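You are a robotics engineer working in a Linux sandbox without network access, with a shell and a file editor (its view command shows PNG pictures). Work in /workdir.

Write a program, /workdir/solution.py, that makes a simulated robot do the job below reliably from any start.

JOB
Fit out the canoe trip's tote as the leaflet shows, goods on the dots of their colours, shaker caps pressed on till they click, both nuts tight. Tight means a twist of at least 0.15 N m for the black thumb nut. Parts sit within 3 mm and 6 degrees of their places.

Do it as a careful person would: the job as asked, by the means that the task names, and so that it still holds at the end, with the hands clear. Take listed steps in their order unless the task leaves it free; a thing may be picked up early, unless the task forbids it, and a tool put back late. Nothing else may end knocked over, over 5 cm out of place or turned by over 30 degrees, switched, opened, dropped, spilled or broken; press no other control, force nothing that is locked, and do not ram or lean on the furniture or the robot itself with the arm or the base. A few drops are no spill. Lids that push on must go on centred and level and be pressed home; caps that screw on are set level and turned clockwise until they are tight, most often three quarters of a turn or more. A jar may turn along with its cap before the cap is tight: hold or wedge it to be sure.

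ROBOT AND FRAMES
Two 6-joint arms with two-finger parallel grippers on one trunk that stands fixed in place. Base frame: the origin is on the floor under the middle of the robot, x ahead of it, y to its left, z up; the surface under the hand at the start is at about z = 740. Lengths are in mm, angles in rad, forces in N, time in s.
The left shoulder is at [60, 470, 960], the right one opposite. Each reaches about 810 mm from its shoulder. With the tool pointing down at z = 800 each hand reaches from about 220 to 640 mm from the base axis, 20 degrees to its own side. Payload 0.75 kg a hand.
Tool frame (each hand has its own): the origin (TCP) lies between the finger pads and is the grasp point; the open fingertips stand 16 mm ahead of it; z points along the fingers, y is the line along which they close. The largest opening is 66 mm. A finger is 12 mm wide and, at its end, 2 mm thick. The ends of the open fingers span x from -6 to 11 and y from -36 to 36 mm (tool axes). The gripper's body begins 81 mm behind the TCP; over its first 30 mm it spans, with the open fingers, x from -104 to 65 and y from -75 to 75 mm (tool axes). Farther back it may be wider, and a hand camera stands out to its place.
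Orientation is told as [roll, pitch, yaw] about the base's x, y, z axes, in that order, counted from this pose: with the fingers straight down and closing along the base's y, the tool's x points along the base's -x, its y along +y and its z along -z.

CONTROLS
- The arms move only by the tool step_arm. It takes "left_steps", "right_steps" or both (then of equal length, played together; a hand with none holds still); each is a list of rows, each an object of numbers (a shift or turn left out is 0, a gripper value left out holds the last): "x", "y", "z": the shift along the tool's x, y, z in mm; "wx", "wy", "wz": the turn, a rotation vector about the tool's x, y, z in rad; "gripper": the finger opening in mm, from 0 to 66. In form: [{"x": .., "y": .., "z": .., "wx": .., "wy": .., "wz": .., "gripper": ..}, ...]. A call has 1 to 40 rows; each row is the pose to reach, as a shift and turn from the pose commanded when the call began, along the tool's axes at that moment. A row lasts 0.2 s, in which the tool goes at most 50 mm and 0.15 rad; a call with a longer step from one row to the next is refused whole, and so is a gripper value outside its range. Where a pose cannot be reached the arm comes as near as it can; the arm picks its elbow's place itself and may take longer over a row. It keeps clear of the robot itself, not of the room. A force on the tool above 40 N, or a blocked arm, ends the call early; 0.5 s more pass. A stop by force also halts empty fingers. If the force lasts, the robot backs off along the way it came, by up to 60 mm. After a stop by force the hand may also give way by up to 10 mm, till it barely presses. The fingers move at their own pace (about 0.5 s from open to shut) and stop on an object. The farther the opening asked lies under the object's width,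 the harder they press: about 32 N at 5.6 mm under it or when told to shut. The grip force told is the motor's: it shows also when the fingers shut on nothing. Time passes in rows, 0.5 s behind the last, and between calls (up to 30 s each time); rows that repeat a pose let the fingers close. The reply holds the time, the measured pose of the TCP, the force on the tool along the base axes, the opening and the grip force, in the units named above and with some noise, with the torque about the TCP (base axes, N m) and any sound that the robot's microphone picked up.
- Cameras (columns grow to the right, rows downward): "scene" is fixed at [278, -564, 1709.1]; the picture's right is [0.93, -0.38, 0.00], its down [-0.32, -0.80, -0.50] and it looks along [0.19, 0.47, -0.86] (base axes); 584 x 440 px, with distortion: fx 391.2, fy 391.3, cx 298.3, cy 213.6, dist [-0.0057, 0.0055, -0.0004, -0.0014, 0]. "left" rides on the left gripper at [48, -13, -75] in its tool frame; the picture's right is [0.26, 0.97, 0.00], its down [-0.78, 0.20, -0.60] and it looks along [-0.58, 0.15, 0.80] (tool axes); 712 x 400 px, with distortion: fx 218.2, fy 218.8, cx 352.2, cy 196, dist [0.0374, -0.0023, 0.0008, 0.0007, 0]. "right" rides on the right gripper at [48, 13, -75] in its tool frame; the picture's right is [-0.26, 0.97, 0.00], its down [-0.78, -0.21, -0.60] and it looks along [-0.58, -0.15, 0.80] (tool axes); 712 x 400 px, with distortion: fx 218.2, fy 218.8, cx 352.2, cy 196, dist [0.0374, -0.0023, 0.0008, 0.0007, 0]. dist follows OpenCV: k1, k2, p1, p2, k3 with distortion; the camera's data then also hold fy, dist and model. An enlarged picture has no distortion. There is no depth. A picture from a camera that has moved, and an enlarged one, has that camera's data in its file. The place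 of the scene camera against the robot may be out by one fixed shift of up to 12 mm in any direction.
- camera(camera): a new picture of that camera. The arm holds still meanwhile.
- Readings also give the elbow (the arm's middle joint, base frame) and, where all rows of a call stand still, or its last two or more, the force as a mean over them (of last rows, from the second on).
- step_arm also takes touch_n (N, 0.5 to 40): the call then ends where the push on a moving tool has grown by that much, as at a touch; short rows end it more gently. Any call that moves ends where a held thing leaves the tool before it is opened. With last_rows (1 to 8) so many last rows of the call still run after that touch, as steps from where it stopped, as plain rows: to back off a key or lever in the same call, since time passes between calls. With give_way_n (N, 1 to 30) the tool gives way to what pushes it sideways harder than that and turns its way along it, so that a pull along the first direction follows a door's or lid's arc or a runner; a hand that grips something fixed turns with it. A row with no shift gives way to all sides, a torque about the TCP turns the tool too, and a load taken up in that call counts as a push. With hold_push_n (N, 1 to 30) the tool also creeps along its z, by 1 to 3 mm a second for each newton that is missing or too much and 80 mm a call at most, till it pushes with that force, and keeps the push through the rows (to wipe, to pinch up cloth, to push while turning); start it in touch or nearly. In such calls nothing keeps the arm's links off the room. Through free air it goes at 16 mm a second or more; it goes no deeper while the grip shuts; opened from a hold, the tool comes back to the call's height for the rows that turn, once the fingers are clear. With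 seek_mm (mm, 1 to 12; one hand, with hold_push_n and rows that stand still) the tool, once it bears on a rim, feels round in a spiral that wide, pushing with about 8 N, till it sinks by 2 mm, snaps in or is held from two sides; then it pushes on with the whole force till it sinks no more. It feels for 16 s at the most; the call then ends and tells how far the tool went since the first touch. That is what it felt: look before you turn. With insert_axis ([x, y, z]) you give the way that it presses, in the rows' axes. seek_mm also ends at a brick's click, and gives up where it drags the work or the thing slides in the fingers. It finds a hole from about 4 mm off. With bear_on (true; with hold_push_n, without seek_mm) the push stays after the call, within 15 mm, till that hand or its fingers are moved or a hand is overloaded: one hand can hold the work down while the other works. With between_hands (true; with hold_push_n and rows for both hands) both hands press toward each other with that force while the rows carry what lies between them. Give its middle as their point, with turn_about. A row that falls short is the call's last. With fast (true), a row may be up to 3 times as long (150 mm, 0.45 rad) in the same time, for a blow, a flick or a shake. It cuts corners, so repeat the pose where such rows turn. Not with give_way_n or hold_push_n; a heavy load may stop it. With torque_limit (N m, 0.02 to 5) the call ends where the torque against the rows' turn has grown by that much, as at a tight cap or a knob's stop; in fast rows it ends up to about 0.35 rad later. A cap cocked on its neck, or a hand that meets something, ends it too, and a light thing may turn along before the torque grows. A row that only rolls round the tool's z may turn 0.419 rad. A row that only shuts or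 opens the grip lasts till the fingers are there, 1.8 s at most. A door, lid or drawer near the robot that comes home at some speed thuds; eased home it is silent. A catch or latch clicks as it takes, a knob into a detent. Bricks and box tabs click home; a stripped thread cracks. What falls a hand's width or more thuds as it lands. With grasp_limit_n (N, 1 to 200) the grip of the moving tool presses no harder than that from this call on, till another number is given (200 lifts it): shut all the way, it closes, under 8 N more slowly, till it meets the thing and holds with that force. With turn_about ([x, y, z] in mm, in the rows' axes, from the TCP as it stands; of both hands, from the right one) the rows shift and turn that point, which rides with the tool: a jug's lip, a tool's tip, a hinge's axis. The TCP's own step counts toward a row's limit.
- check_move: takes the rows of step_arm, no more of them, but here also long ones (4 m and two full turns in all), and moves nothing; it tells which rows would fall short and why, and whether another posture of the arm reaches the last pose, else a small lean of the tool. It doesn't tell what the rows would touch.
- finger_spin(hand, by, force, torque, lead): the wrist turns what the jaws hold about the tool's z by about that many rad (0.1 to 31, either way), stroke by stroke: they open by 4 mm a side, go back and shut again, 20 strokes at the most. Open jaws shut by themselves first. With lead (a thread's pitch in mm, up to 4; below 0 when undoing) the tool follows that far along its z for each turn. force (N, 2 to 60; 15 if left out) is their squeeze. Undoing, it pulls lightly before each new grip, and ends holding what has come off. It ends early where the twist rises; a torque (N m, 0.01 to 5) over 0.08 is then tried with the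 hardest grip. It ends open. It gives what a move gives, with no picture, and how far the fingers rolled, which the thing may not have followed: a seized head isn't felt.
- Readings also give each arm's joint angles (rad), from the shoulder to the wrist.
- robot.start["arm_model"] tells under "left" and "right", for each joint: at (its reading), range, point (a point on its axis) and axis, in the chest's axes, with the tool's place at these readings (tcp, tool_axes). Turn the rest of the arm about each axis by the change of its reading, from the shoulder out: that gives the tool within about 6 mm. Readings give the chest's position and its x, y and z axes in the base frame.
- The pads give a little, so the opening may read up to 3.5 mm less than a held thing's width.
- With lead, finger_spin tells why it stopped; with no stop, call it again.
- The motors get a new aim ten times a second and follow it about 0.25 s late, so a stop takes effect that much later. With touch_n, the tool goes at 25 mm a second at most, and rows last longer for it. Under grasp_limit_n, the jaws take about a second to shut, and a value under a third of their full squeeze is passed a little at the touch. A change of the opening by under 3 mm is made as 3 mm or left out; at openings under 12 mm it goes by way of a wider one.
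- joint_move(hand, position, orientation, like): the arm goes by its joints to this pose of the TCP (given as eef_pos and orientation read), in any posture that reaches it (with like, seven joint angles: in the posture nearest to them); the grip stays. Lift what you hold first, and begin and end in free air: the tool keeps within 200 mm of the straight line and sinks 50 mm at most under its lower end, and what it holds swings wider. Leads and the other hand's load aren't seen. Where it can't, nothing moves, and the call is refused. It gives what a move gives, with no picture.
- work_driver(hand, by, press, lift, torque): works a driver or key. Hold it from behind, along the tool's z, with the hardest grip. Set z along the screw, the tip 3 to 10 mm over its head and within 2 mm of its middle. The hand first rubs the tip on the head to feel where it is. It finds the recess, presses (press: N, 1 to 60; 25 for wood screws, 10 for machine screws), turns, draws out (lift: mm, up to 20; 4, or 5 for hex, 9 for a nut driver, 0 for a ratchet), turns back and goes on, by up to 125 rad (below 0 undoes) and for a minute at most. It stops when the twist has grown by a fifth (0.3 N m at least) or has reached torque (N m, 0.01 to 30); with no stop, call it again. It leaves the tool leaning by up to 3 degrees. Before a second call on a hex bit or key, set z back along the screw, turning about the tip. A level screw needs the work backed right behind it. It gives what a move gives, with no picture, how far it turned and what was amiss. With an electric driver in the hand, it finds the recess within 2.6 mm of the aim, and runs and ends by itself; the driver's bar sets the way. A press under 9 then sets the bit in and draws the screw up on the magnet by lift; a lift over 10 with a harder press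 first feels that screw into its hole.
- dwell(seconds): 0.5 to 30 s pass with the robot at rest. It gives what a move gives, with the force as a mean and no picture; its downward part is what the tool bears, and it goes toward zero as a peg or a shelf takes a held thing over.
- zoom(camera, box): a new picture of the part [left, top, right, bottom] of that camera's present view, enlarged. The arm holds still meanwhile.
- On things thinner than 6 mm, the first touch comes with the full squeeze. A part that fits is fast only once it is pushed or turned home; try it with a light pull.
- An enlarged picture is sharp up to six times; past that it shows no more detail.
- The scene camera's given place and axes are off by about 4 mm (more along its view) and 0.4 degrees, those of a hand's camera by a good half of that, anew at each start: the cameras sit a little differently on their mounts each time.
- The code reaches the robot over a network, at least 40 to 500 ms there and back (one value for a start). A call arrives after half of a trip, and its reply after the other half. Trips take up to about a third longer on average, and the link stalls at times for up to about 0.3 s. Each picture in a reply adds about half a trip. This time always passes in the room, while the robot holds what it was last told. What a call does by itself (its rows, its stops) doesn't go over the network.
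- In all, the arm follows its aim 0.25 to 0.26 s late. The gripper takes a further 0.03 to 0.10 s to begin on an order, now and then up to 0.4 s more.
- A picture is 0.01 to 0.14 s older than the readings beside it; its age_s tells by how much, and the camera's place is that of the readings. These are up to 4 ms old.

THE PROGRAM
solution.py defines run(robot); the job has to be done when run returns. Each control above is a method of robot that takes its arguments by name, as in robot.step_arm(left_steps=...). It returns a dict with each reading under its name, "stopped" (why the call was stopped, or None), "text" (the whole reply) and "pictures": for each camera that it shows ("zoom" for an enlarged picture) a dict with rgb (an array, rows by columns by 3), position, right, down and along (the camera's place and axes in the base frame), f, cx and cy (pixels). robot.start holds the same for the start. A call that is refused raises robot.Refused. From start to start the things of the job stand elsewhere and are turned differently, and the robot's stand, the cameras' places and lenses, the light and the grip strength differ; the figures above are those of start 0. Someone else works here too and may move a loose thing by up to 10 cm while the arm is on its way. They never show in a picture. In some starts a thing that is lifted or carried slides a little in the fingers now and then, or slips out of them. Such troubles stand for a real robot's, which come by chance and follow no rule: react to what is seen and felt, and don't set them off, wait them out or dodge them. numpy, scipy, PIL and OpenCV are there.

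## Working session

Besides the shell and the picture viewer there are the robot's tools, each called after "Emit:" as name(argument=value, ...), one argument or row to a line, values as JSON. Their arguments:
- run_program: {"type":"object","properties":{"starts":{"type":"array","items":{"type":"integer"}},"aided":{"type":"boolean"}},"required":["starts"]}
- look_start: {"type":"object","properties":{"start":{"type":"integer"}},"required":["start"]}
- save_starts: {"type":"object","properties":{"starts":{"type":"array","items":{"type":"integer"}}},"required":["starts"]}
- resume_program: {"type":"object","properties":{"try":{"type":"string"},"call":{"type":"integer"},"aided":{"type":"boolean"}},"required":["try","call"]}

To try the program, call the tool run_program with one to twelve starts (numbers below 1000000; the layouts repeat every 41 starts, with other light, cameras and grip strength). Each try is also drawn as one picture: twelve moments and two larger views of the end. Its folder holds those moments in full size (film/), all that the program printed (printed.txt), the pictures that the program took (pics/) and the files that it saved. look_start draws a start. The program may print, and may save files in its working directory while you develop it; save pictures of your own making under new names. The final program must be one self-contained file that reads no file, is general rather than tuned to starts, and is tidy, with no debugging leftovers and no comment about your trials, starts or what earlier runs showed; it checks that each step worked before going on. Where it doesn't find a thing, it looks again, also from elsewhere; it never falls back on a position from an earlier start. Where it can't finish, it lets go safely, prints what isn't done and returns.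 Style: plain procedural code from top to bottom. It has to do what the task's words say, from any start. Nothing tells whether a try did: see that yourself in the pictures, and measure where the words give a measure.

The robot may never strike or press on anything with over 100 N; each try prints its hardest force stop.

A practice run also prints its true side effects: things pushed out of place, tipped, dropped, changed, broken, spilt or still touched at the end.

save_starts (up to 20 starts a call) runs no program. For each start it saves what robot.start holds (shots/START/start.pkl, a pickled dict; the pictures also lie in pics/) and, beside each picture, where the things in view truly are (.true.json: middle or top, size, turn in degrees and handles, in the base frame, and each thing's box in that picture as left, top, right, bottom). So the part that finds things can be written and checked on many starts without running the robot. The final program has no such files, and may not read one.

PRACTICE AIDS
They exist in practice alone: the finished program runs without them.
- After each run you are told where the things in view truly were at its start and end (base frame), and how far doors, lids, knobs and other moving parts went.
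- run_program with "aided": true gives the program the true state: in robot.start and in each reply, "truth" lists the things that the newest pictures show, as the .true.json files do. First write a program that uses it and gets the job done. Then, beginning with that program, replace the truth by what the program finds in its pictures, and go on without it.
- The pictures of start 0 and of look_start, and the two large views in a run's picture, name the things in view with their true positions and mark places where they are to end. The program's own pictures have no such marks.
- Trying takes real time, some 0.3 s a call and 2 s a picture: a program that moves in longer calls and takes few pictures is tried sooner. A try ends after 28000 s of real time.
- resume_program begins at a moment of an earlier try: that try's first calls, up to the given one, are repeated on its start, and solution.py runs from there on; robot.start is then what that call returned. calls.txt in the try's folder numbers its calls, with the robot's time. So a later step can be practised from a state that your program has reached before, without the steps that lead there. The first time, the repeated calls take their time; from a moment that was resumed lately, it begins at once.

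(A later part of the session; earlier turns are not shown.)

```bash
cd /workdir/dev; cat src/01_base.py src/02_motion.py
```

```text
"""Fit out the canoe trip's tote: dividers, goods, shaker caps, carrying bar and thumb nuts.

Poses are 4 x 4 matrices in the base frame, lengths are in mm and angles in rad. A thing is a dict with
its kind, its name and its pose; its frame lies at the middle of its foot, with z up.
"""
import math
import pickle, time, traceback  #DBG

import cv2
import numpy as np
from scipy.optimize import least_squares, linear_sum_assignment
from scipy.spatial import ConvexHull
from scipy.spatial.transform import Rotation

TABLE = 740.0
HANDS = ("left", "right")
SIDE = {"left": 1.0, "right": -1.0}
OTHER = {"left": "right", "right": "left"}
UP = np.array([0.0, 0.0, 1.0])

STATE = {}
ARMS = {}
THINGS = []
LOG = []  #DBG
def dbg(*a):  #DBG
    with open('dbg.txt', 'a') as f: print(f"[{STATE.get('calls', 0)} {STATE.get('time', 0):.0f}s]", *[np.round(v, 2).tolist() if isinstance(v, (np.ndarray, float, np.floating)) else v for v in a], file=f)  #DBG
def six(T): return np.r_[T[:3, 3], np.degrees(turn_of(T))]  #DBG


class Trouble(Exception):
    """A step did not come out as it should."""


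# ---------------------------------------------------------------- poses

def rot_x(a):
    c, s = math.cos(a), math.sin(a)
    return np.array([[1.0, 0, 0], [0, c, -s], [0, s, c]])


def rot_y(a):
    c, s = math.cos(a), math.sin(a)
    return np.array([[c, 0, s], [0, 1.0, 0], [-s, 0, c]])


def rot_z(a):
    c, s = math.cos(a), math.sin(a)
    return np.array([[c, -s, 0], [s, c, 0], [0, 0, 1.0]])


def rot_about(w):
    angle = math.sqrt(w[0] ** 2 + w[1] ** 2 + w[2] ** 2)
    if angle < 1e-15:
        return np.eye(3)
    k = np.array([[0, -w[2], w[1]], [w[2], 0, -w[0]], [-w[1], w[0], 0]]) / angle
    return np.eye(3) + math.sin(angle) * k + (1 - math.cos(angle)) * k @ k


def pose(place=(0, 0, 0), axes=None):
    T = np.eye(4)
    T[:3, 3] = place
    if axes is not None:
        T[:3, :3] = axes
    return T


def flat(x, y, yaw=0.0, z=TABLE):
    return pose((x, y, z), rot_z(yaw))


def inverse(T):
    return pose(-T[:3, :3].T @ T[:3, 3], T[:3, :3].T)


def apply(T, points):
    return np.asarray(points, float) @ T[:3, :3].T + T[:3, 3]


def shifted(T, by):
    return pose(T[:3, 3] + by, T[:3, :3])


def turn_of(T):
    return Rotation.from_matrix(T[:3, :3]).as_rotvec()


def twist_of(T):
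    return np.concatenate([T[:3, 3], turn_of(T)])


def twisted(x):
    return pose(x[:3], rot_about(x[3:6]))


def yaw_of(T):
    return math.atan2(T[1, 0], T[0, 0])


def tilt_of(T):
    return math.acos(min(1.0, max(-1.0, T[2, 2])))


def wrapped(a):
    return (a + math.pi) % (2 * math.pi) - math.pi


def heading(a):
    return np.array([math.cos(a), math.sin(a), 0.0])


def between(A, B, t):
    return pose(A[:3, 3] + t * (B[:3, 3] - A[:3, 3]), A[:3, :3] @ rot_about(t * turn_of(inverse(A) @ B)))


def pointing_down(yaw, lean=0.0):
    """Tool axes with the camera looking toward yaw, and the fingers leaning that way by lean."""
    return rot_z(yaw) @ rot_y(math.pi - lean)


# ---------------------------------------------------------------- kinematics

UPPER_ARM = np.array([60.0, 0.0, 300.0])
FOREARM = 300.0
WRIST_TO_TCP = 200.0
SHOULDER = {hand: np.array([60.0, 470.0 * SIDE[hand], 960.0]) for hand in HANDS}
JOINT_LOW = np.array([-2.9, -1.7, 0.5, -2.2, 0.2, -2.92])
JOINT_HIGH = np.array([2.9, 1.15, 2.75, 2.2, 2.12, 2.92])
MOUNT = {hand: pose((47.72, -12.63 * SIDE[hand], -75.0),
                    rot_z(-math.pi / 2 - 0.2587 * SIDE[hand]) @ rot_x(0.6395) @ rot_z(math.pi)) for hand in HANDS}


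def links(hand, q):
    """The elbow, the wrist and the tool pose at these six joint angles."""
    way = -SIDE[hand]
    axes = rot_z(way * q[0]) @ rot_y(q[1])
    elbow = SHOULDER[hand] + axes @ UPPER_ARM
    axes = axes @ rot_y(q[2])
    wrist = elbow + FOREARM * axes[:, 2]
    axes = axes @ rot_z(way * q[3]) @ rot_y(q[4]) @ rot_z(way * q[5])
    return elbow, wrist, pose(wrist + WRIST_TO_TCP * axes[:, 2], axes)


def forward(hand, q):
    return links(hand, q)[2]


def backward(hand, T):
    """The joint angles, elbow up, for a tool pose; beyond its reach the arm is taken as stretched."""
    way = -SIDE[hand]
    x, y, z = T[:3, 3] - WRIST_TO_TCP * T[:3, 2] - SHOULDER[hand]
    upper, crook = math.hypot(UPPER_ARM[0], UPPER_ARM[2]), math.atan2(UPPER_ARM[0], UPPER_ARM[2])
    bend = math.acos(min(1.0, max(-1.0, (x * x + y * y + z * z - upper ** 2 - FOREARM ** 2) / (2 * upper * FOREARM))))
    swing = math.atan2(y, x)
    lift = (math.atan2(math.hypot(x, y), z) - crook
            - math.atan2(FOREARM * math.sin(bend), upper + FOREARM * math.cos(bend)))
    W = (rot_z(swing) @ rot_y(lift + bend + crook)).T @ T[:3, :3]
    return np.array([way * swing, lift, bend + crook, way * math.atan2(W[1, 2], W[0, 2]),
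                     math.acos(min(1.0, max(-1.0, W[2, 2]))), way * math.atan2(W[2, 1], -W[2, 0])])


def joint_errors(q, trim):
    """How far the links truly stand from the motors' readings: offsets, sag under their weight and gearing."""
    fore = q[1] + q[2]
    on_wrist = 0.7 * (math.sin(fore) * math.cos(q[4]) + math.cos(fore) * math.sin(q[4]) * math.cos(q[3]))
    on_elbow = 3.7 * math.sin(fore) + on_wrist
    on_shoulder = 6.4 * math.sin(q[1] + 0.2) + on_elbow
    on_roll = -0.7 * math.sin(fore) * math.sin(q[4]) * math.sin(q[3])
    load = np.array([0.0, on_shoulder - 7, on_elbow - 3.5, on_roll, on_wrist, 0.0])
    return trim[0:6] + trim[12:18] * load + trim[18:24] * (q - (0.7, 0.4, 1.2, 0.0, 1.3, 0.0))


def true_stand(hand, trim):
    return shifted(twisted(trim[24:30]), SHOULDER[hand]) @ pose(-SHOULDER[hand])


def true_tool(hand, q, trim=None):
    if trim is None:
        return ARMS[hand]["stand"] @ forward(hand, q + joint_errors(q, ARMS[hand]["trim"]))
    return true_stand(hand, trim) @ forward(hand, q + joint_errors(q, trim))


def true_mount(hand, trim=None):
    return MOUNT[hand] @ twisted((ARMS[hand]["trim"] if trim is None else trim)[6:12])


def joints_for(hand, T, spare=0.0):
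    """The motor angles that truly put the tool at T, or None where that is out of reach."""
    real = backward(hand, inverse(ARMS[hand]["stand"]) @ T)
    if real[2] < JOINT_LOW[2] - 0.1:
        return None
    q = real - joint_errors(real - ARMS[hand]["trim"][:6], ARMS[hand]["trim"])
    return q if (q > JOINT_LOW + spare).all() and (q < JOINT_HIGH - spare).all() else None


# ---------------------------------------------------------------- motion

PLAY = np.array([4.5, 12.0, 8.0, 3.0, 4.0, 4.0]) * 1e-3
OPEN = 66.0
SPREAD = np.random.default_rng(0).random(20000)


def note(reply):
    """Take in the readings of a reply."""
    STATE["text"] = reply["text"]
    STATE['calls'] = STATE.get('calls', -1) + 1; STATE['time'] = reply.get('time_s', STATE.get('time', 0))  #DBG
    if 'truth' in reply: STATE['truth'] = reply['truth']  #DBG
    for hand in HANDS:
        if hand + "_eef_pos" in reply:
            arm = ARMS[hand]
            axes = Rotation.from_euler("xyz", reply[hand + "_orientation"]).as_matrix() @ pointing_down(0.0)
            arm["read"] = pose(reply[hand + "_eef_pos"], axes)
            arm["q"] = backward(hand, pose(arm["read"][:3, 3] + arm["bias"][:3], rot_about(arm["bias"][3:]) @ axes))
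            arm["width"] = reply[hand + "_width"]
            arm["force"] = np.array(reply[hand + "_contact_force"])
            arm["torque"] = np.array(reply[hand + "_wrist_torque"])
            carry_along(hand)
    return reply


def carry_along(hand):
    held = ARMS[hand]["held"]
    if held is not None:
        held["pose"] = tool(hand) @ held["in hand"]


def wake(robot):
    STATE.clear()
    STATE["robot"] = robot
    THINGS.clear()
    for hand in HANDS:
        ARMS[hand] = {"trim": np.zeros(30), "stand": np.eye(4), "bias": np.zeros(6), "slack": np.zeros(6), "held": None, "looks": 0}
    note(robot.start)
    for arm in ARMS.values():
        arm["aim"] = arm["q"].copy()


def tool(hand):
    return true_tool(hand, ARMS[hand]["q"])


def restart(hand):
    """After a stop, or a move that the robot made by itself, the command lies where the arm is."""
    ARMS[hand].update(aim=ARMS[hand]["q"].copy(), slack=np.zeros(6))


def play_rows(hand, path, pressing=False, grip=None, **options):
    """Send one row for each set of joint angles, leading each joint by the play that its friction takes up."""
    arm = ARMS[hand]
    while len(path):
        start = inverse(forward(hand, arm["aim"] + arm["slack"]))
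        aim, slack, rows = arm["aim"], arm["slack"], []
        for q in path[:40]:
            lead = np.clip(slack + 4 * (q - aim), -PLAY, PLAY)
            step = twist_of(start @ forward(hand, q + lead))
            if rows and np.linalg.norm(step[3:]) > 2.6:
                break
            aim, slack = q, lead
            rows.append(dict(zip(("x", "y", "z", "wx", "wy", "wz"), map(float, step))))
            if grip is not None:
                rows[-1]["gripper"] = float(grip)
        path = path[len(rows):]
        reply = note(STATE["robot"].step_arm(**{hand + "_steps": rows}, **options))
        arm.update(aim=aim if pressing else arm["q"].copy(), slack=slack)
        extra = [l for l in reply['text'].split('\n') if not l.startswith(('time_s', 'left_', 'right_', 'chest')) and 'joints allow' not in l]  #DBG
        if extra: dbg('  !!', hand, extra)  #DBG
        if STATE.get('trace'): dbg('      rows', hand, len(rows), 'miss', tool(hand)[:3, 3] - true_tool(hand, aim)[:3, 3], 'F', arm['force'], 'w', arm['width'])  #DBG
        if reply["stopped"] or "out of reach" in reply["text"]:
            restart(hand)
            return False
    return True


def paced(hand, path, pace):
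    """Fill in a path of joint angles so that no row is longer than pace, with a gentle start and end."""
    path = np.array(path)
    fine = np.concatenate([np.linspace(a, b, 2 + int(np.abs(b - a).max() / 0.05))[1:] for a, b in zip(path, path[1:])])
    fine = np.vstack([path[:1], fine])
    poses = [forward(hand, q) for q in fine]
    steps = [max(np.linalg.norm(b[:3, 3] - a[:3, 3]) / pace, np.linalg.norm(b[:3, :3] - a[:3, :3]) / 1.414 / (pace / 330),
                 1e-6) for a, b in zip(poses, poses[1:])]
    along = np.concatenate([[0], np.cumsum(steps)])
    count = int(along[-1] + (2.0 if along[-1] > 1 else 1.0))
    weights = np.minimum(1.0, np.minimum(np.arange(count), np.arange(count)[::-1]) * 0.5 + 0.5)
    marks = np.cumsum(weights) / weights.sum() * along[-1]
    return [np.array([np.interp(mark, along, joint) for joint in fine.T]) for mark in marks]


def sweep(hand, path, pace=30.0, **options):
    return play_rows(hand, paced(hand, [ARMS[hand]["aim"], *path], pace), **options)


def line_to(hand, A, B, spacing=10.0):
    """Joint angles along the straight line from A to B, or None where it leaves the arm's reach."""
    count = 1 + int(max(np.linalg.norm(B[:3, 3] - A[:3, 3]), 150 * np.linalg.norm(turn_of(inverse(A) @ B))) / spacing)
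    path = [joints_for(hand, between(A, B, (i + 1) / count), -0.07) for i in range(count)]
    if any(q is None for q in path) or any(np.abs(a - b).max() > 1 for a, b in zip(path, path[1:])):
        return None
    return path


def posture(hand, T):
    q = joints_for(hand, T, -0.07)
    if q is None:
        raise Trouble(f"the {hand} hand can't reach its place")
    return q


def aimed(hand):
    return true_tool(hand, ARMS[hand]["aim"])


def glide(hand, T, pace=15.0, **options):
    """Move the tool along a straight line to T."""
    path = line_to(hand, aimed(hand), T, min(pace, 10.0))
    if path is None:
        raise Trouble(f"the {hand} hand can't reach along its line")
    return sweep(hand, path, pace, **options)


def set_fingers(hand, width, **options):
    """Open or shut the fingers while the arm keeps its command."""
    note(STATE["robot"].step_arm(**{hand + "_steps": [{"gripper": float(width)}] * 3}, **options))


def settle(hand, T, marks, within, run_in=13.0):
    """Bring the tool down to T so that the marks (tool frame) are right to within that much sideways.

    A joint stops most evenly when it has been running, so every try comes from above with a slight turn that
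    keeps all joints moving. What is left of the miss is averaged over the tries and taken out.
    """
    arm, goal, middle = ARMS[hand], posture(hand, T), apply(T, np.mean(marks, axis=0))
    starts = [joints_for(hand, pose(middle + run_in * UP, rot_about(0.035 * turn - 0.0175)) @ pose(-middle) @ T, -0.15)
              for turn in SPREAD[:180].reshape(-1, 3)]
    run = max((goal - q for q in starts if q is not None), key=lambda run: np.abs(run / (5, 9, 9, 13, 13, 3)).min(), default=0 * goal)
    for attempt in range(14):
        rows = paced(hand, [arm["aim"], goal - run], 15.0) + [goal - run * t for t in (1.0, 0.72, 0.46, 0.24, 0.08, 0.0)]
        if not play_rows(hand, rows, pressing=True):
            raise Trouble(f"the {hand} hand met something")
        arm["aim"] = arm["aim"] + (arm["q"] - arm["aim"]) / min(attempt + 1.3, 4)
        miss = apply(tool(hand), marks) - apply(T, marks)
        allowed = within * (1 + 0.08 * attempt)
        if np.linalg.norm(miss[:, :2], axis=1).max() < allowed and np.abs(miss[:, 2]).max() < 0.6 + allowed:
            break
    dbg('    settle', hand, attempt + 1, np.linalg.norm(miss[:, :2], axis=1).max(), miss[:, 2])  #DBG
```

```bash
cd /workdir/dev; cat src/03_shapes.py src/04_travel.py
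```

```text
# ---------------------------------------------------------------- shapes
# A shape holds convex solids (as planes), points on its sharp edges with their directions, and barrels:
# round parts (one end, its radius, the other end, its radius) whose outline depends on the view.

PLANES = 20
FLOOR = 9.0
WALL = 52.0
POST = 151.0
STUD = 176.0
STUD_X = 146.5
PITCH = 66.0
DOT_RADIUS = 16.75
RACK_ROWS = (0.0, 40.0, 80.0, 120.0)
GOODS = {
    "oil flask": ("flask", -1.5, 0.5, (0.09, 0.08, -0.56)),
    "syrup flask": ("flask", -0.5, 0.5, (0.01, -0.41, -0.69)),
    "soap flask": ("flask", 0.5, 0.5, (-0.90, -0.32, 0.37)),
    "match tin": ("tin", 1.5, 0.5, (-0.28, -0.10, 0.23)),
    "salt shaker": ("shaker", -1.5, -0.5, (0.32, 0.49, 0.74)),
    "pepper shaker": ("shaker", -0.5, -0.5, (-0.87, -0.71, -0.40)),
    "cinnamon shaker": ("shaker", 0.5, -0.5, (-0.23, -0.51, -0.54)),
    "chili shaker": ("shaker", 1.5, -0.5, (-0.01, -0.83, -0.67)),
}
DOTS = np.array([(column * PITCH, row * PITCH, FLOOR) for _, column, row, _ in GOODS.values()])
DOT_TINTS = np.array([tint for *_, tint in GOODS.values()])


def hull(corners):
    corners = np.asarray(corners, float)
    planes = ConvexHull(corners).equations
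    planes = planes[np.unique(np.round(planes * (200, 200, 200, 5)), axis=0, return_index=True)[1]]
    assert len(planes) <= PLANES, len(planes)  #DBG
    middle = (corners.min(0) + corners.max(0)) / 2
    return np.resize(planes, (PLANES, 4)), middle, np.linalg.norm(corners - middle, axis=1).max(), corners


def block(xs, ys, zs):
    return hull([(x, y, z) for x in xs for y in ys for z in zs])


def drum(x, y, z0, r0, z1, r1):
    turns = np.arange(16) * math.pi / 8
    return hull([(x + r * math.cos(a), y + r * math.sin(a), z) for z, r in ((z0, r0), (z1, r1)) for a in turns])


def edge(*corners):
    rows = []
    for a, b in zip(np.array(corners, float), np.array(corners[1:], float)):
        length = np.linalg.norm(b - a)
        count = max(1, round(length))
        rows += [np.concatenate([a + (b - a) * (i + 0.5) / count, (b - a) / length]) for i in range(count)]
    return np.array(rows)


def ring(x, y, z, radius):
    a = np.linspace(0, 2 * math.pi, max(12, round(2 * math.pi * radius)), endpoint=False)
    return np.column_stack([x + radius * np.cos(a), y + radius * np.sin(a), 0 * a + z, -np.sin(a), np.cos(a), 0 * a])


def shape(solids, edges=(), barrels=()):
    planes, middles, radii, corners = zip(*solids)
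    return {"planes": np.array(planes), "middles": np.array(middles), "radii": np.array(radii), "corners": corners,
            "barrels": list(barrels), "edges": np.vstack(list(edges) + [np.zeros((0, 6))])}


def tote_shape():
    solids = [block((-139.5, 139.5), (-73.5, 73.5), (0, FLOOR))]
    edges = [ring(x, y, z + 0.2, DOT_RADIUS) for x, y, z in DOTS] + [edge((-129.5, -68.5, WALL), (129.5, -68.5, WALL))]
    barrels = []
    for s in (-1, 1):
        solids += [block((-139.5, 139.5), (63.5 * s, 73.5 * s), (0, WALL)), block((129.5 * s, 139.5 * s), (-73.5, 73.5), (0, WALL)),
                   hull([(s * STUD_X + u * a, v * b, z) for u in (-1, 1) for v in (-1, 1) for a, b in ((7, 11.8), (5.8, 13))
                         for z in (4, POST)]), drum(s * STUD_X, 0, POST, 3, STUD, 3)]
        barrels += [((s * STUD_X, 0, POST + 2), 2.9, (s * STUD_X, 0, STUD - 2), 2.9)]
        barrels += [((s * STUD_X + u, v, WALL + 10), 2, (s * STUD_X + u, v, POST - 4), 2) for u in (-5, 5) for v in (-11, 11)]
        edges += [edge((-139, 73.5 * s, WALL), (139, 73.5 * s, WALL))]
        for x in (-PITCH, 0, PITCH):
            for u in (-1, 1):
                edges += [edge((x + 4.3 * u, 63.5 * s, WALL), (x + 4.3 * u, 68.5 * s, WALL)),
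                          edge((x + 2.9 * u, 63.5 * s, FLOOR + 10), (x + 2.9 * u, 63.5 * s, WALL - 4))]
        for a, b in ((-129.5, -70.3), (-61.7, -4.3), (4.3, 61.7), (70.3, 129.5)):
            edges += [edge((a, 63.5 * s, WALL), (b, 63.5 * s, WALL))]
        for v in (-1, 1):
            edges += [edge((129.5 * s, 63.5 * v, WALL), (129.5 * s, 4.3 * v, WALL), (134.5 * s, 4.3 * v, WALL)),
                      edge((139.5 * s, 73 * v, WALL), (139.5 * s, 15 * v, WALL)),
                      edge((129.5 * s, 2.9 * v, FLOOR + 10), (129.5 * s, 2.9 * v, WALL - 4))]
    return shape(solids, edges, barrels)


def turned_shape(profile, rings):
    """A round thing, from the (height, radius) corners of its profile and those that show as rings."""
    parts = [(z0, r0, z1, r1) for (z0, r0), (z1, r1) in zip(profile, profile[1:]) if z1 > z0]
    return shape([drum(0, 0, *part) for part in parts], [ring(0, 0, z, r) for z, r in rings],
                 [((0, 0, z0), r0, (0, 0, z1), r1) for z0, r0, z1, r1 in parts if z1 - z0 > 8])


def divider_shape(half, slots, mouth):
    """A divider whose slots open toward its top (mouth 1) or its foot (mouth -1)."""
    open_z, root_z, shut_z = 30 + 29.8 * mouth, 30 - 0.5 * mouth, 30 - 29.8 * mouth
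    ends = [-half] + [x + d for x in slots for d in (-2.9, 2.9)] + [half]
    solids = [block((-half, half), (-2.5, 2.5), (shut_z, root_z))]
    solids += [block(span, (-2.5, 2.5), (shut_z, open_z)) for span in zip(ends[::2], ends[1::2])]
    edges = [edge((x, -2.5, 59.8), (x, 2.5, 59.8)) for x in (-half, half)]
    for y in (-2.5, 2.5):
        edges += [edge((-half + 2, y, shut_z), (half - 2, y, shut_z))]
        edges += [edge((a + 2, y, open_z), (b - 2, y, open_z)) for a, b in zip(ends[::2], ends[1::2])]
        edges += [edge((x, y, 2), (x, y, 59.8)) for x in (-half, half)]
        edges += [edge((x, y, root_z), (x, y, open_z - 2 * mouth)) for x in ends[1:-1]]
    return shape(solids, edges)


def bar_shape():
    solids = [hull([(x, s * y, 8 + t * z) for x in (-136, 136) for s in (-1, 1) for t in (-1, 1) for y, z in ((11.2, 5), (9.2, 7))])]
    barrels = [((-130, y, z), 3, (130, y, z), 3) for y in (-8.2, 8.2) for z in (4, 12)]
    edges = []
    for x in (-STUD_X, STUD_X):
        solids.append(drum(x, 0, 0, 13, 16, 13))
        barrels.append(((x, 0, 0), 12.9, (x, 0, 16), 12.9))
        edges += [ring(x, 0, 0, 12.9), ring(x, 0, 16, 12.9)] + [ring(x, 0, 16, 3.67)] * 2
    return shape(solids, edges, barrels)


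def finger_shape(s):
    rows = ((16.5, -2, 8.5, 0, 2), (-35, -21, 23, 4.5, 24.5), (-50, -27, 30, 6.5, 27), (-72, -25, 25, 7.5, 28))
    return shape([hull([(x, s * y, z) for z, x0, x1, y0, y1 in rows for x in (x0, x1) for y in (y0, y1)])])


def palm_shape(s):
    return shape([block((-18, 18), (-75, 75), (-96, -70)), block((38, 65), (-26 * s, 0), (-90, -66)),
                  block((-104, -55), (-21, 21), (-137, -96)), block((-55, 60), (-21, 21), (-130, -96)),
                  drum(0, 0, -230, 45, -130, 45)])


SHAPES = {
    "table": shape([block((0, 690), (-650, 650), (-40, 0))], [edge((350, 650, 0), (0, 650, 0), (0, -650, 0), (350, -650, 0))]),
    "leaflet": shape([hull([(x, y, z) for y in (-212, 212) for x, z in ((0, 0), (152, 263), (200, 0))])],
                     [edge((0, -212, 0), (0, 212, 0)), edge((48.5, -202, 84), (48.5, 202, 84))]),
    "tote": tote_shape(),
    "long divider": divider_shape(133.8, (-PITCH, 0, PITCH), 1),
    "short divider": divider_shape(67.9, (0,), -1),
    "rack": shape([block((-76, 76), (-24, 144), (0, 8))]
                  + [block((28 * s, 52 * s), (y + 3.3 * t, y + 8.3 * t), (0, 22))
                     for s in (-1, 1) for t in (-1, 1) for y in RACK_ROWS]),
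    "bar": bar_shape(),
    "shaker": turned_shape([(0, 23.9), (73.8, 23.9), (73.8, 18), (84, 18)], [(0, 23.9), (73.8, 23.9), (73.8, 18), (84, 18)]),
    "flask": turned_shape([(0, 24.3), (88, 24.3), (100, 13.3), (114, 13.2)], [(0, 24.3), (88, 24.3), (100, 13.3), (114, 13.2)]),
    "tin": turned_shape([(0, 23.3), (84, 23.3), (84, 23.5), (93.5, 23.5), (95, 22)], [(0, 23.3), (84, 23.5), (95, 22)]),
    "cap": turned_shape([(0, 23.8), (10, 23.8), (10, 22.9), (14, 22.9)], [(0, 23.8), (14, 22.9)]),
    "nut": turned_shape([(0, 13.7), (12, 13.6)], [(0, 13.7), (12, 13.5), (12, 3.37), (12, 3.37)]),
    "finger+": finger_shape(1),
    "finger-": finger_shape(-1),
    "left palm": palm_shape(1),
    "right palm": palm_shape(-1),
    "limb": shape([drum(0, 0, -40, 45, FOREARM, 35)]),
}


def fingers(T, width):
    return [{"kind": "finger+", "pose": T @ pose((0, width / 2, 0))}, {"kind": "finger-", "pose": T @ pose((0, -width / 2, 0))}]


def arm_parts(hand, q, width):
    """The fingers, the palm and the two limbs of an arm, as things."""
    T = true_tool(hand, q)
    joints = [SHOULDER[hand], links(hand, q)[0], apply(T, (0, 0, -WRIST_TO_TCP))]
    parts = fingers(T, width) + [{"kind": hand + " palm", "pose": T}]
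    for start, (x, y, z) in zip(joints, np.diff(joints, axis=0)):
        parts.append({"kind": "limb", "pose": pose(start, rot_z(math.atan2(y, x)) @ rot_y(math.atan2(math.hypot(x, y), z)))})
    return parts


def other_arm(hand):
    return arm_parts(OTHER[hand], ARMS[OTHER[hand]]["q"], ARMS[OTHER[hand]]["width"])


def forget(thing):
    THINGS[:] = [known for known in THINGS if known is not thing]


def riders_of(thing):
    return [rider for rider in THINGS if rider.get("on") is thing]


def put(thing, T):
    """Give a thing a new pose; what stands on it goes along."""
    for rider in riders_of(thing):
        rider["pose"] = T @ inverse(thing["pose"]) @ rider["pose"]
    thing["pose"] = T


def solids_of(things, grow=0.0):
    """The planes, middles and radii of all solids of these things, in the base frame."""
    planes, middles, radii = [np.zeros((0, PLANES, 4))], [np.zeros((0, 3))], [np.zeros(0)]
    for thing in things:
        form = SHAPES[thing["kind"]]
        planes.append(form["planes"] @ inverse(thing["pose"]) - (0, 0, 0, grow))
        middles.append(apply(thing["pose"], form["middles"]))
        radii.append(form["radii"] + 2 * abs(grow))
    return np.concatenate(planes), np.concatenate(middles), np.concatenate(radii)


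def hidden(points, eye, solids):
    """Which of the points have one of the solids between them and the eye."""
    planes, middles, radii = solids
    rays = points - eye
    length = np.linalg.norm(rays, axis=1, keepdims=True)
    along = np.clip((rays / length) @ (middles - eye).T, 0, length)
    point, solid = np.nonzero(((middles - eye) ** 2).sum(1) - along * (2 * (rays / length) @ (middles - eye).T - along) < radii ** 2)
    near = np.einsum("nkj,nj->nk", planes[solid, :, :3], points[point]) + planes[solid, :, 3]
    far = (planes[..., :3] @ eye + planes[..., 3])[solid]
    cut = near / np.where(near == far, 1e-9, near - far)
    enter = np.where(near > 0, np.where(far > 0, 2.0, cut), 0.0).max(1, initial=0)
    leave = np.where((near <= 0) & (far > 0), cut, 1.0).min(1, initial=1)
    result = np.zeros(len(points), bool)
    result[point[enter < leave]] = True
    return result


# ---------------------------------------------------------------- keeping clear

FAR = 30.0


def skin(corners, step):
    """Points about step apart on a convex solid, its corners and edges first."""
    count = int(2 * np.ptp(corners, axis=0).max() / step) + 1
    shares = np.array([(i, j, count - i - j) for i in range(count + 1) for j in range(count + 1 - i)]) / count
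    shares = shares[np.argsort(-(shares == 0).sum(1), kind="stable")]
    points = np.einsum("sk,fkj->sfj", shares, corners[ConvexHull(corners).simplices]).reshape(-1, 3)
    return points[np.unique(np.floor(points / step), axis=0, return_index=True)[1]]


def skin_of(thing):
    form = SHAPES[thing["kind"]]
    if "skin" not in form:
        form["skin"] = np.vstack([skin(corners, max(6.0, radius / 7 if radius > 150 else min(11.0, radius / 7)))
                                  for corners, radius in zip(form["corners"], form["radii"])])
    return form["skin"]


def gap(points, solids):
    """How far the points stay from the solids, up to FAR."""
    planes, low, high = solids[0], points.min(0), points.max(0)
    nearest = planes[..., :3] @ ((low + high) / 2) + planes[..., 3] - np.abs(planes[..., :3]) @ ((high - low) / 2)
    planes = planes[nearest.max(1, initial=-FAR) < FAR].transpose(1, 0, 2).reshape(-1, 4).astype(np.float32)
    depths = planes[:, :3] @ points.T.astype(np.float32) + planes[:, 3:]
    return float(depths.reshape(PLANES, -1).max(0).min(initial=FAR))


def room_for(parts, solids):
    return min(gap(apply(part["pose"], skin_of(part)), solids) for part in parts)


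def obstacles(hand, *but):
    """The solids that this hand has to keep clear of."""
    but += (ARMS[hand]["held"],)
    things = solids_of([thing for thing in THINGS if not any(thing is one for one in but)])
    return tuple(np.concatenate(pair) for pair in zip(things, solids_of(other_arm(hand), 8.0)))


def moving_parts(hand, q):
    parts, held = arm_parts(hand, q, ARMS[hand]["width"]), ARMS[hand]["held"]
    if held is not None:
        parts.append({"kind": held["kind"], "pose": parts[2]["pose"] @ held["in hand"]})
    return parts[:3] + parts[4:]


def leg(hand, a, b):
    """Joint angles along the line from a to b, with the wrist turned so that a held thing stays upright."""
    count, held = 1 + int(np.abs((b - a) * (600, 600, 450, 250, 250, 150)).max() / 12), ARMS[hand]["held"]
    path = list(np.linspace(a, b, count + 1))
    if held is not None:
        ups = [forward(hand, q)[:3, :3] @ held["in hand"][:3, 2] for q in path]
        for i in range(1, count):
            T, up = forward(hand, path[i]), ups[0] + (ups[-1] - ups[0]) * i / count
            axes = rot_about(np.cross(ups[i], up)) @ T[:3, :3]
            path[i] = backward(hand, pose(T[:3, 3] + WRIST_TO_TCP * (axes[:, 2] - T[:3, 2]), axes))
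    return path


def leg_is_clear(hand, path, solids, ends):
    """Whether the arm can follow the path with room to spare; near the ends it need have no more room than there."""
    path = np.array(path)
    if (path < JOINT_LOW - 0.1).any() or (path > JOINT_HIGH + 0.1).any() or np.abs(np.diff(path, axis=0)).max() > 0.4:
        return False
    for q in path[np.argsort(SPREAD[:len(path)])]:
        parts = moving_parts(hand, q)
        wanted = min([14.0] + [room - 1.5 + 0.1 * np.linalg.norm(parts[2]["pose"][:3, 3] - place) for place, room in ends])
        if room_for(parts, solids) < wanted:
            return False
    return True


def raised(hand, q, rise):
    """Joint angles for the tool that much higher, leaning and drawn in as far as the arm's reach asks."""
    T = true_tool(hand, q)
    out = heading(math.atan2(*(T[:3, 3] - SHOULDER[hand])[1::-1]))
    for k in range(30):
        axes = rot_about(np.cross(out, UP) * min(0.035 * k, 0.28)) @ T[:3, :3]
        higher = joints_for(hand, pose(T[:3, 3] + rise * UP - 15 * max(0, k - 8) * out, axes), -0.05)
        if higher is not None and np.abs(higher - q).max() < 1.5:
            return higher
    return None


def route(hand, start, goal):
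    """The legs of a clear way between two postures, as low as it can be; None if there is none."""
    solids, known, rng = obstacles(hand), {}, np.random.default_rng(3)
    ends = [(true_tool(hand, q)[:3, 3], room_for(moving_parts(hand, q), solids)) for q in (start, goal)]

    def legs_through(*stops):
        stops = [start] + [q for q in stops if q is not None] + [goal]
        for a, b in zip(stops, stops[1:]):
            key = a.tobytes() + b.tobytes()
            if key not in known:
                path = leg(hand, a, b)
                known[key] = path if leg_is_clear(hand, path, solids, ends) else None
            if known[key] is None:
                return None
        return [known[a.tobytes() + b.tobytes()] for a, b in zip(stops, stops[1:])]

    rises = (0, 25, 55, 90, 130, 180, 240)
    above = [[raised(hand, q, rise) if rise else None for rise in rises] for q in (start, goal)]
    for i, j in sorted(np.ndindex(len(rises), len(rises)), key=sum):
        legs = legs_through(above[0][i], above[1][j])
        if legs:
            return legs
    for _ in range(150):
        a, b = (side[rng.integers(5)] for side in above)
        middle = raised(hand, (start + goal) / 2 + rng.normal(size=6) * (0.3, 0.15, 0.3, 0, 0, 0.5), rng.uniform(40, 220))
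        held = ARMS[hand]["held"]
        if middle is not None and (held is None or tilt_of(true_tool(hand, middle) @ held["in hand"]) < 0.45):
            legs = legs_through(a, middle, b)
            if legs:
                return legs
    return None


def follow(hand, legs):
    pace = 40.0 if ARMS[hand]["held"] is None else 25.0
    if not play_rows(hand, [q for path in legs for q in paced(hand, path, pace) + [path[-1]]]):
        raise Trouble(f"the {hand} hand was stopped on its way")


def parking(hand):
    return joints_for(hand, pose((290, 430 * SIDE[hand], 1090), pointing_down(0.0)))


def park(hand):
    """Draw the hand back to its own side, high above everything."""
    if np.abs(ARMS[hand]["q"] - parking(hand)).max() > 0.15:
        legs = route(hand, ARMS[hand]["aim"], parking(hand))
        if legs is None:
            raise Trouble(f"the {hand} hand can't draw back")
        follow(hand, legs)


def travel(hand, goal):
    """Take the hand to a posture by a clear way, with the other one out of that way."""
    park(OTHER[hand])
    legs = route(hand, ARMS[hand]["aim"], goal)
    if legs is None:
        raise Trouble(f"the {hand} hand finds no clear way")
    follow(hand, legs)
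```

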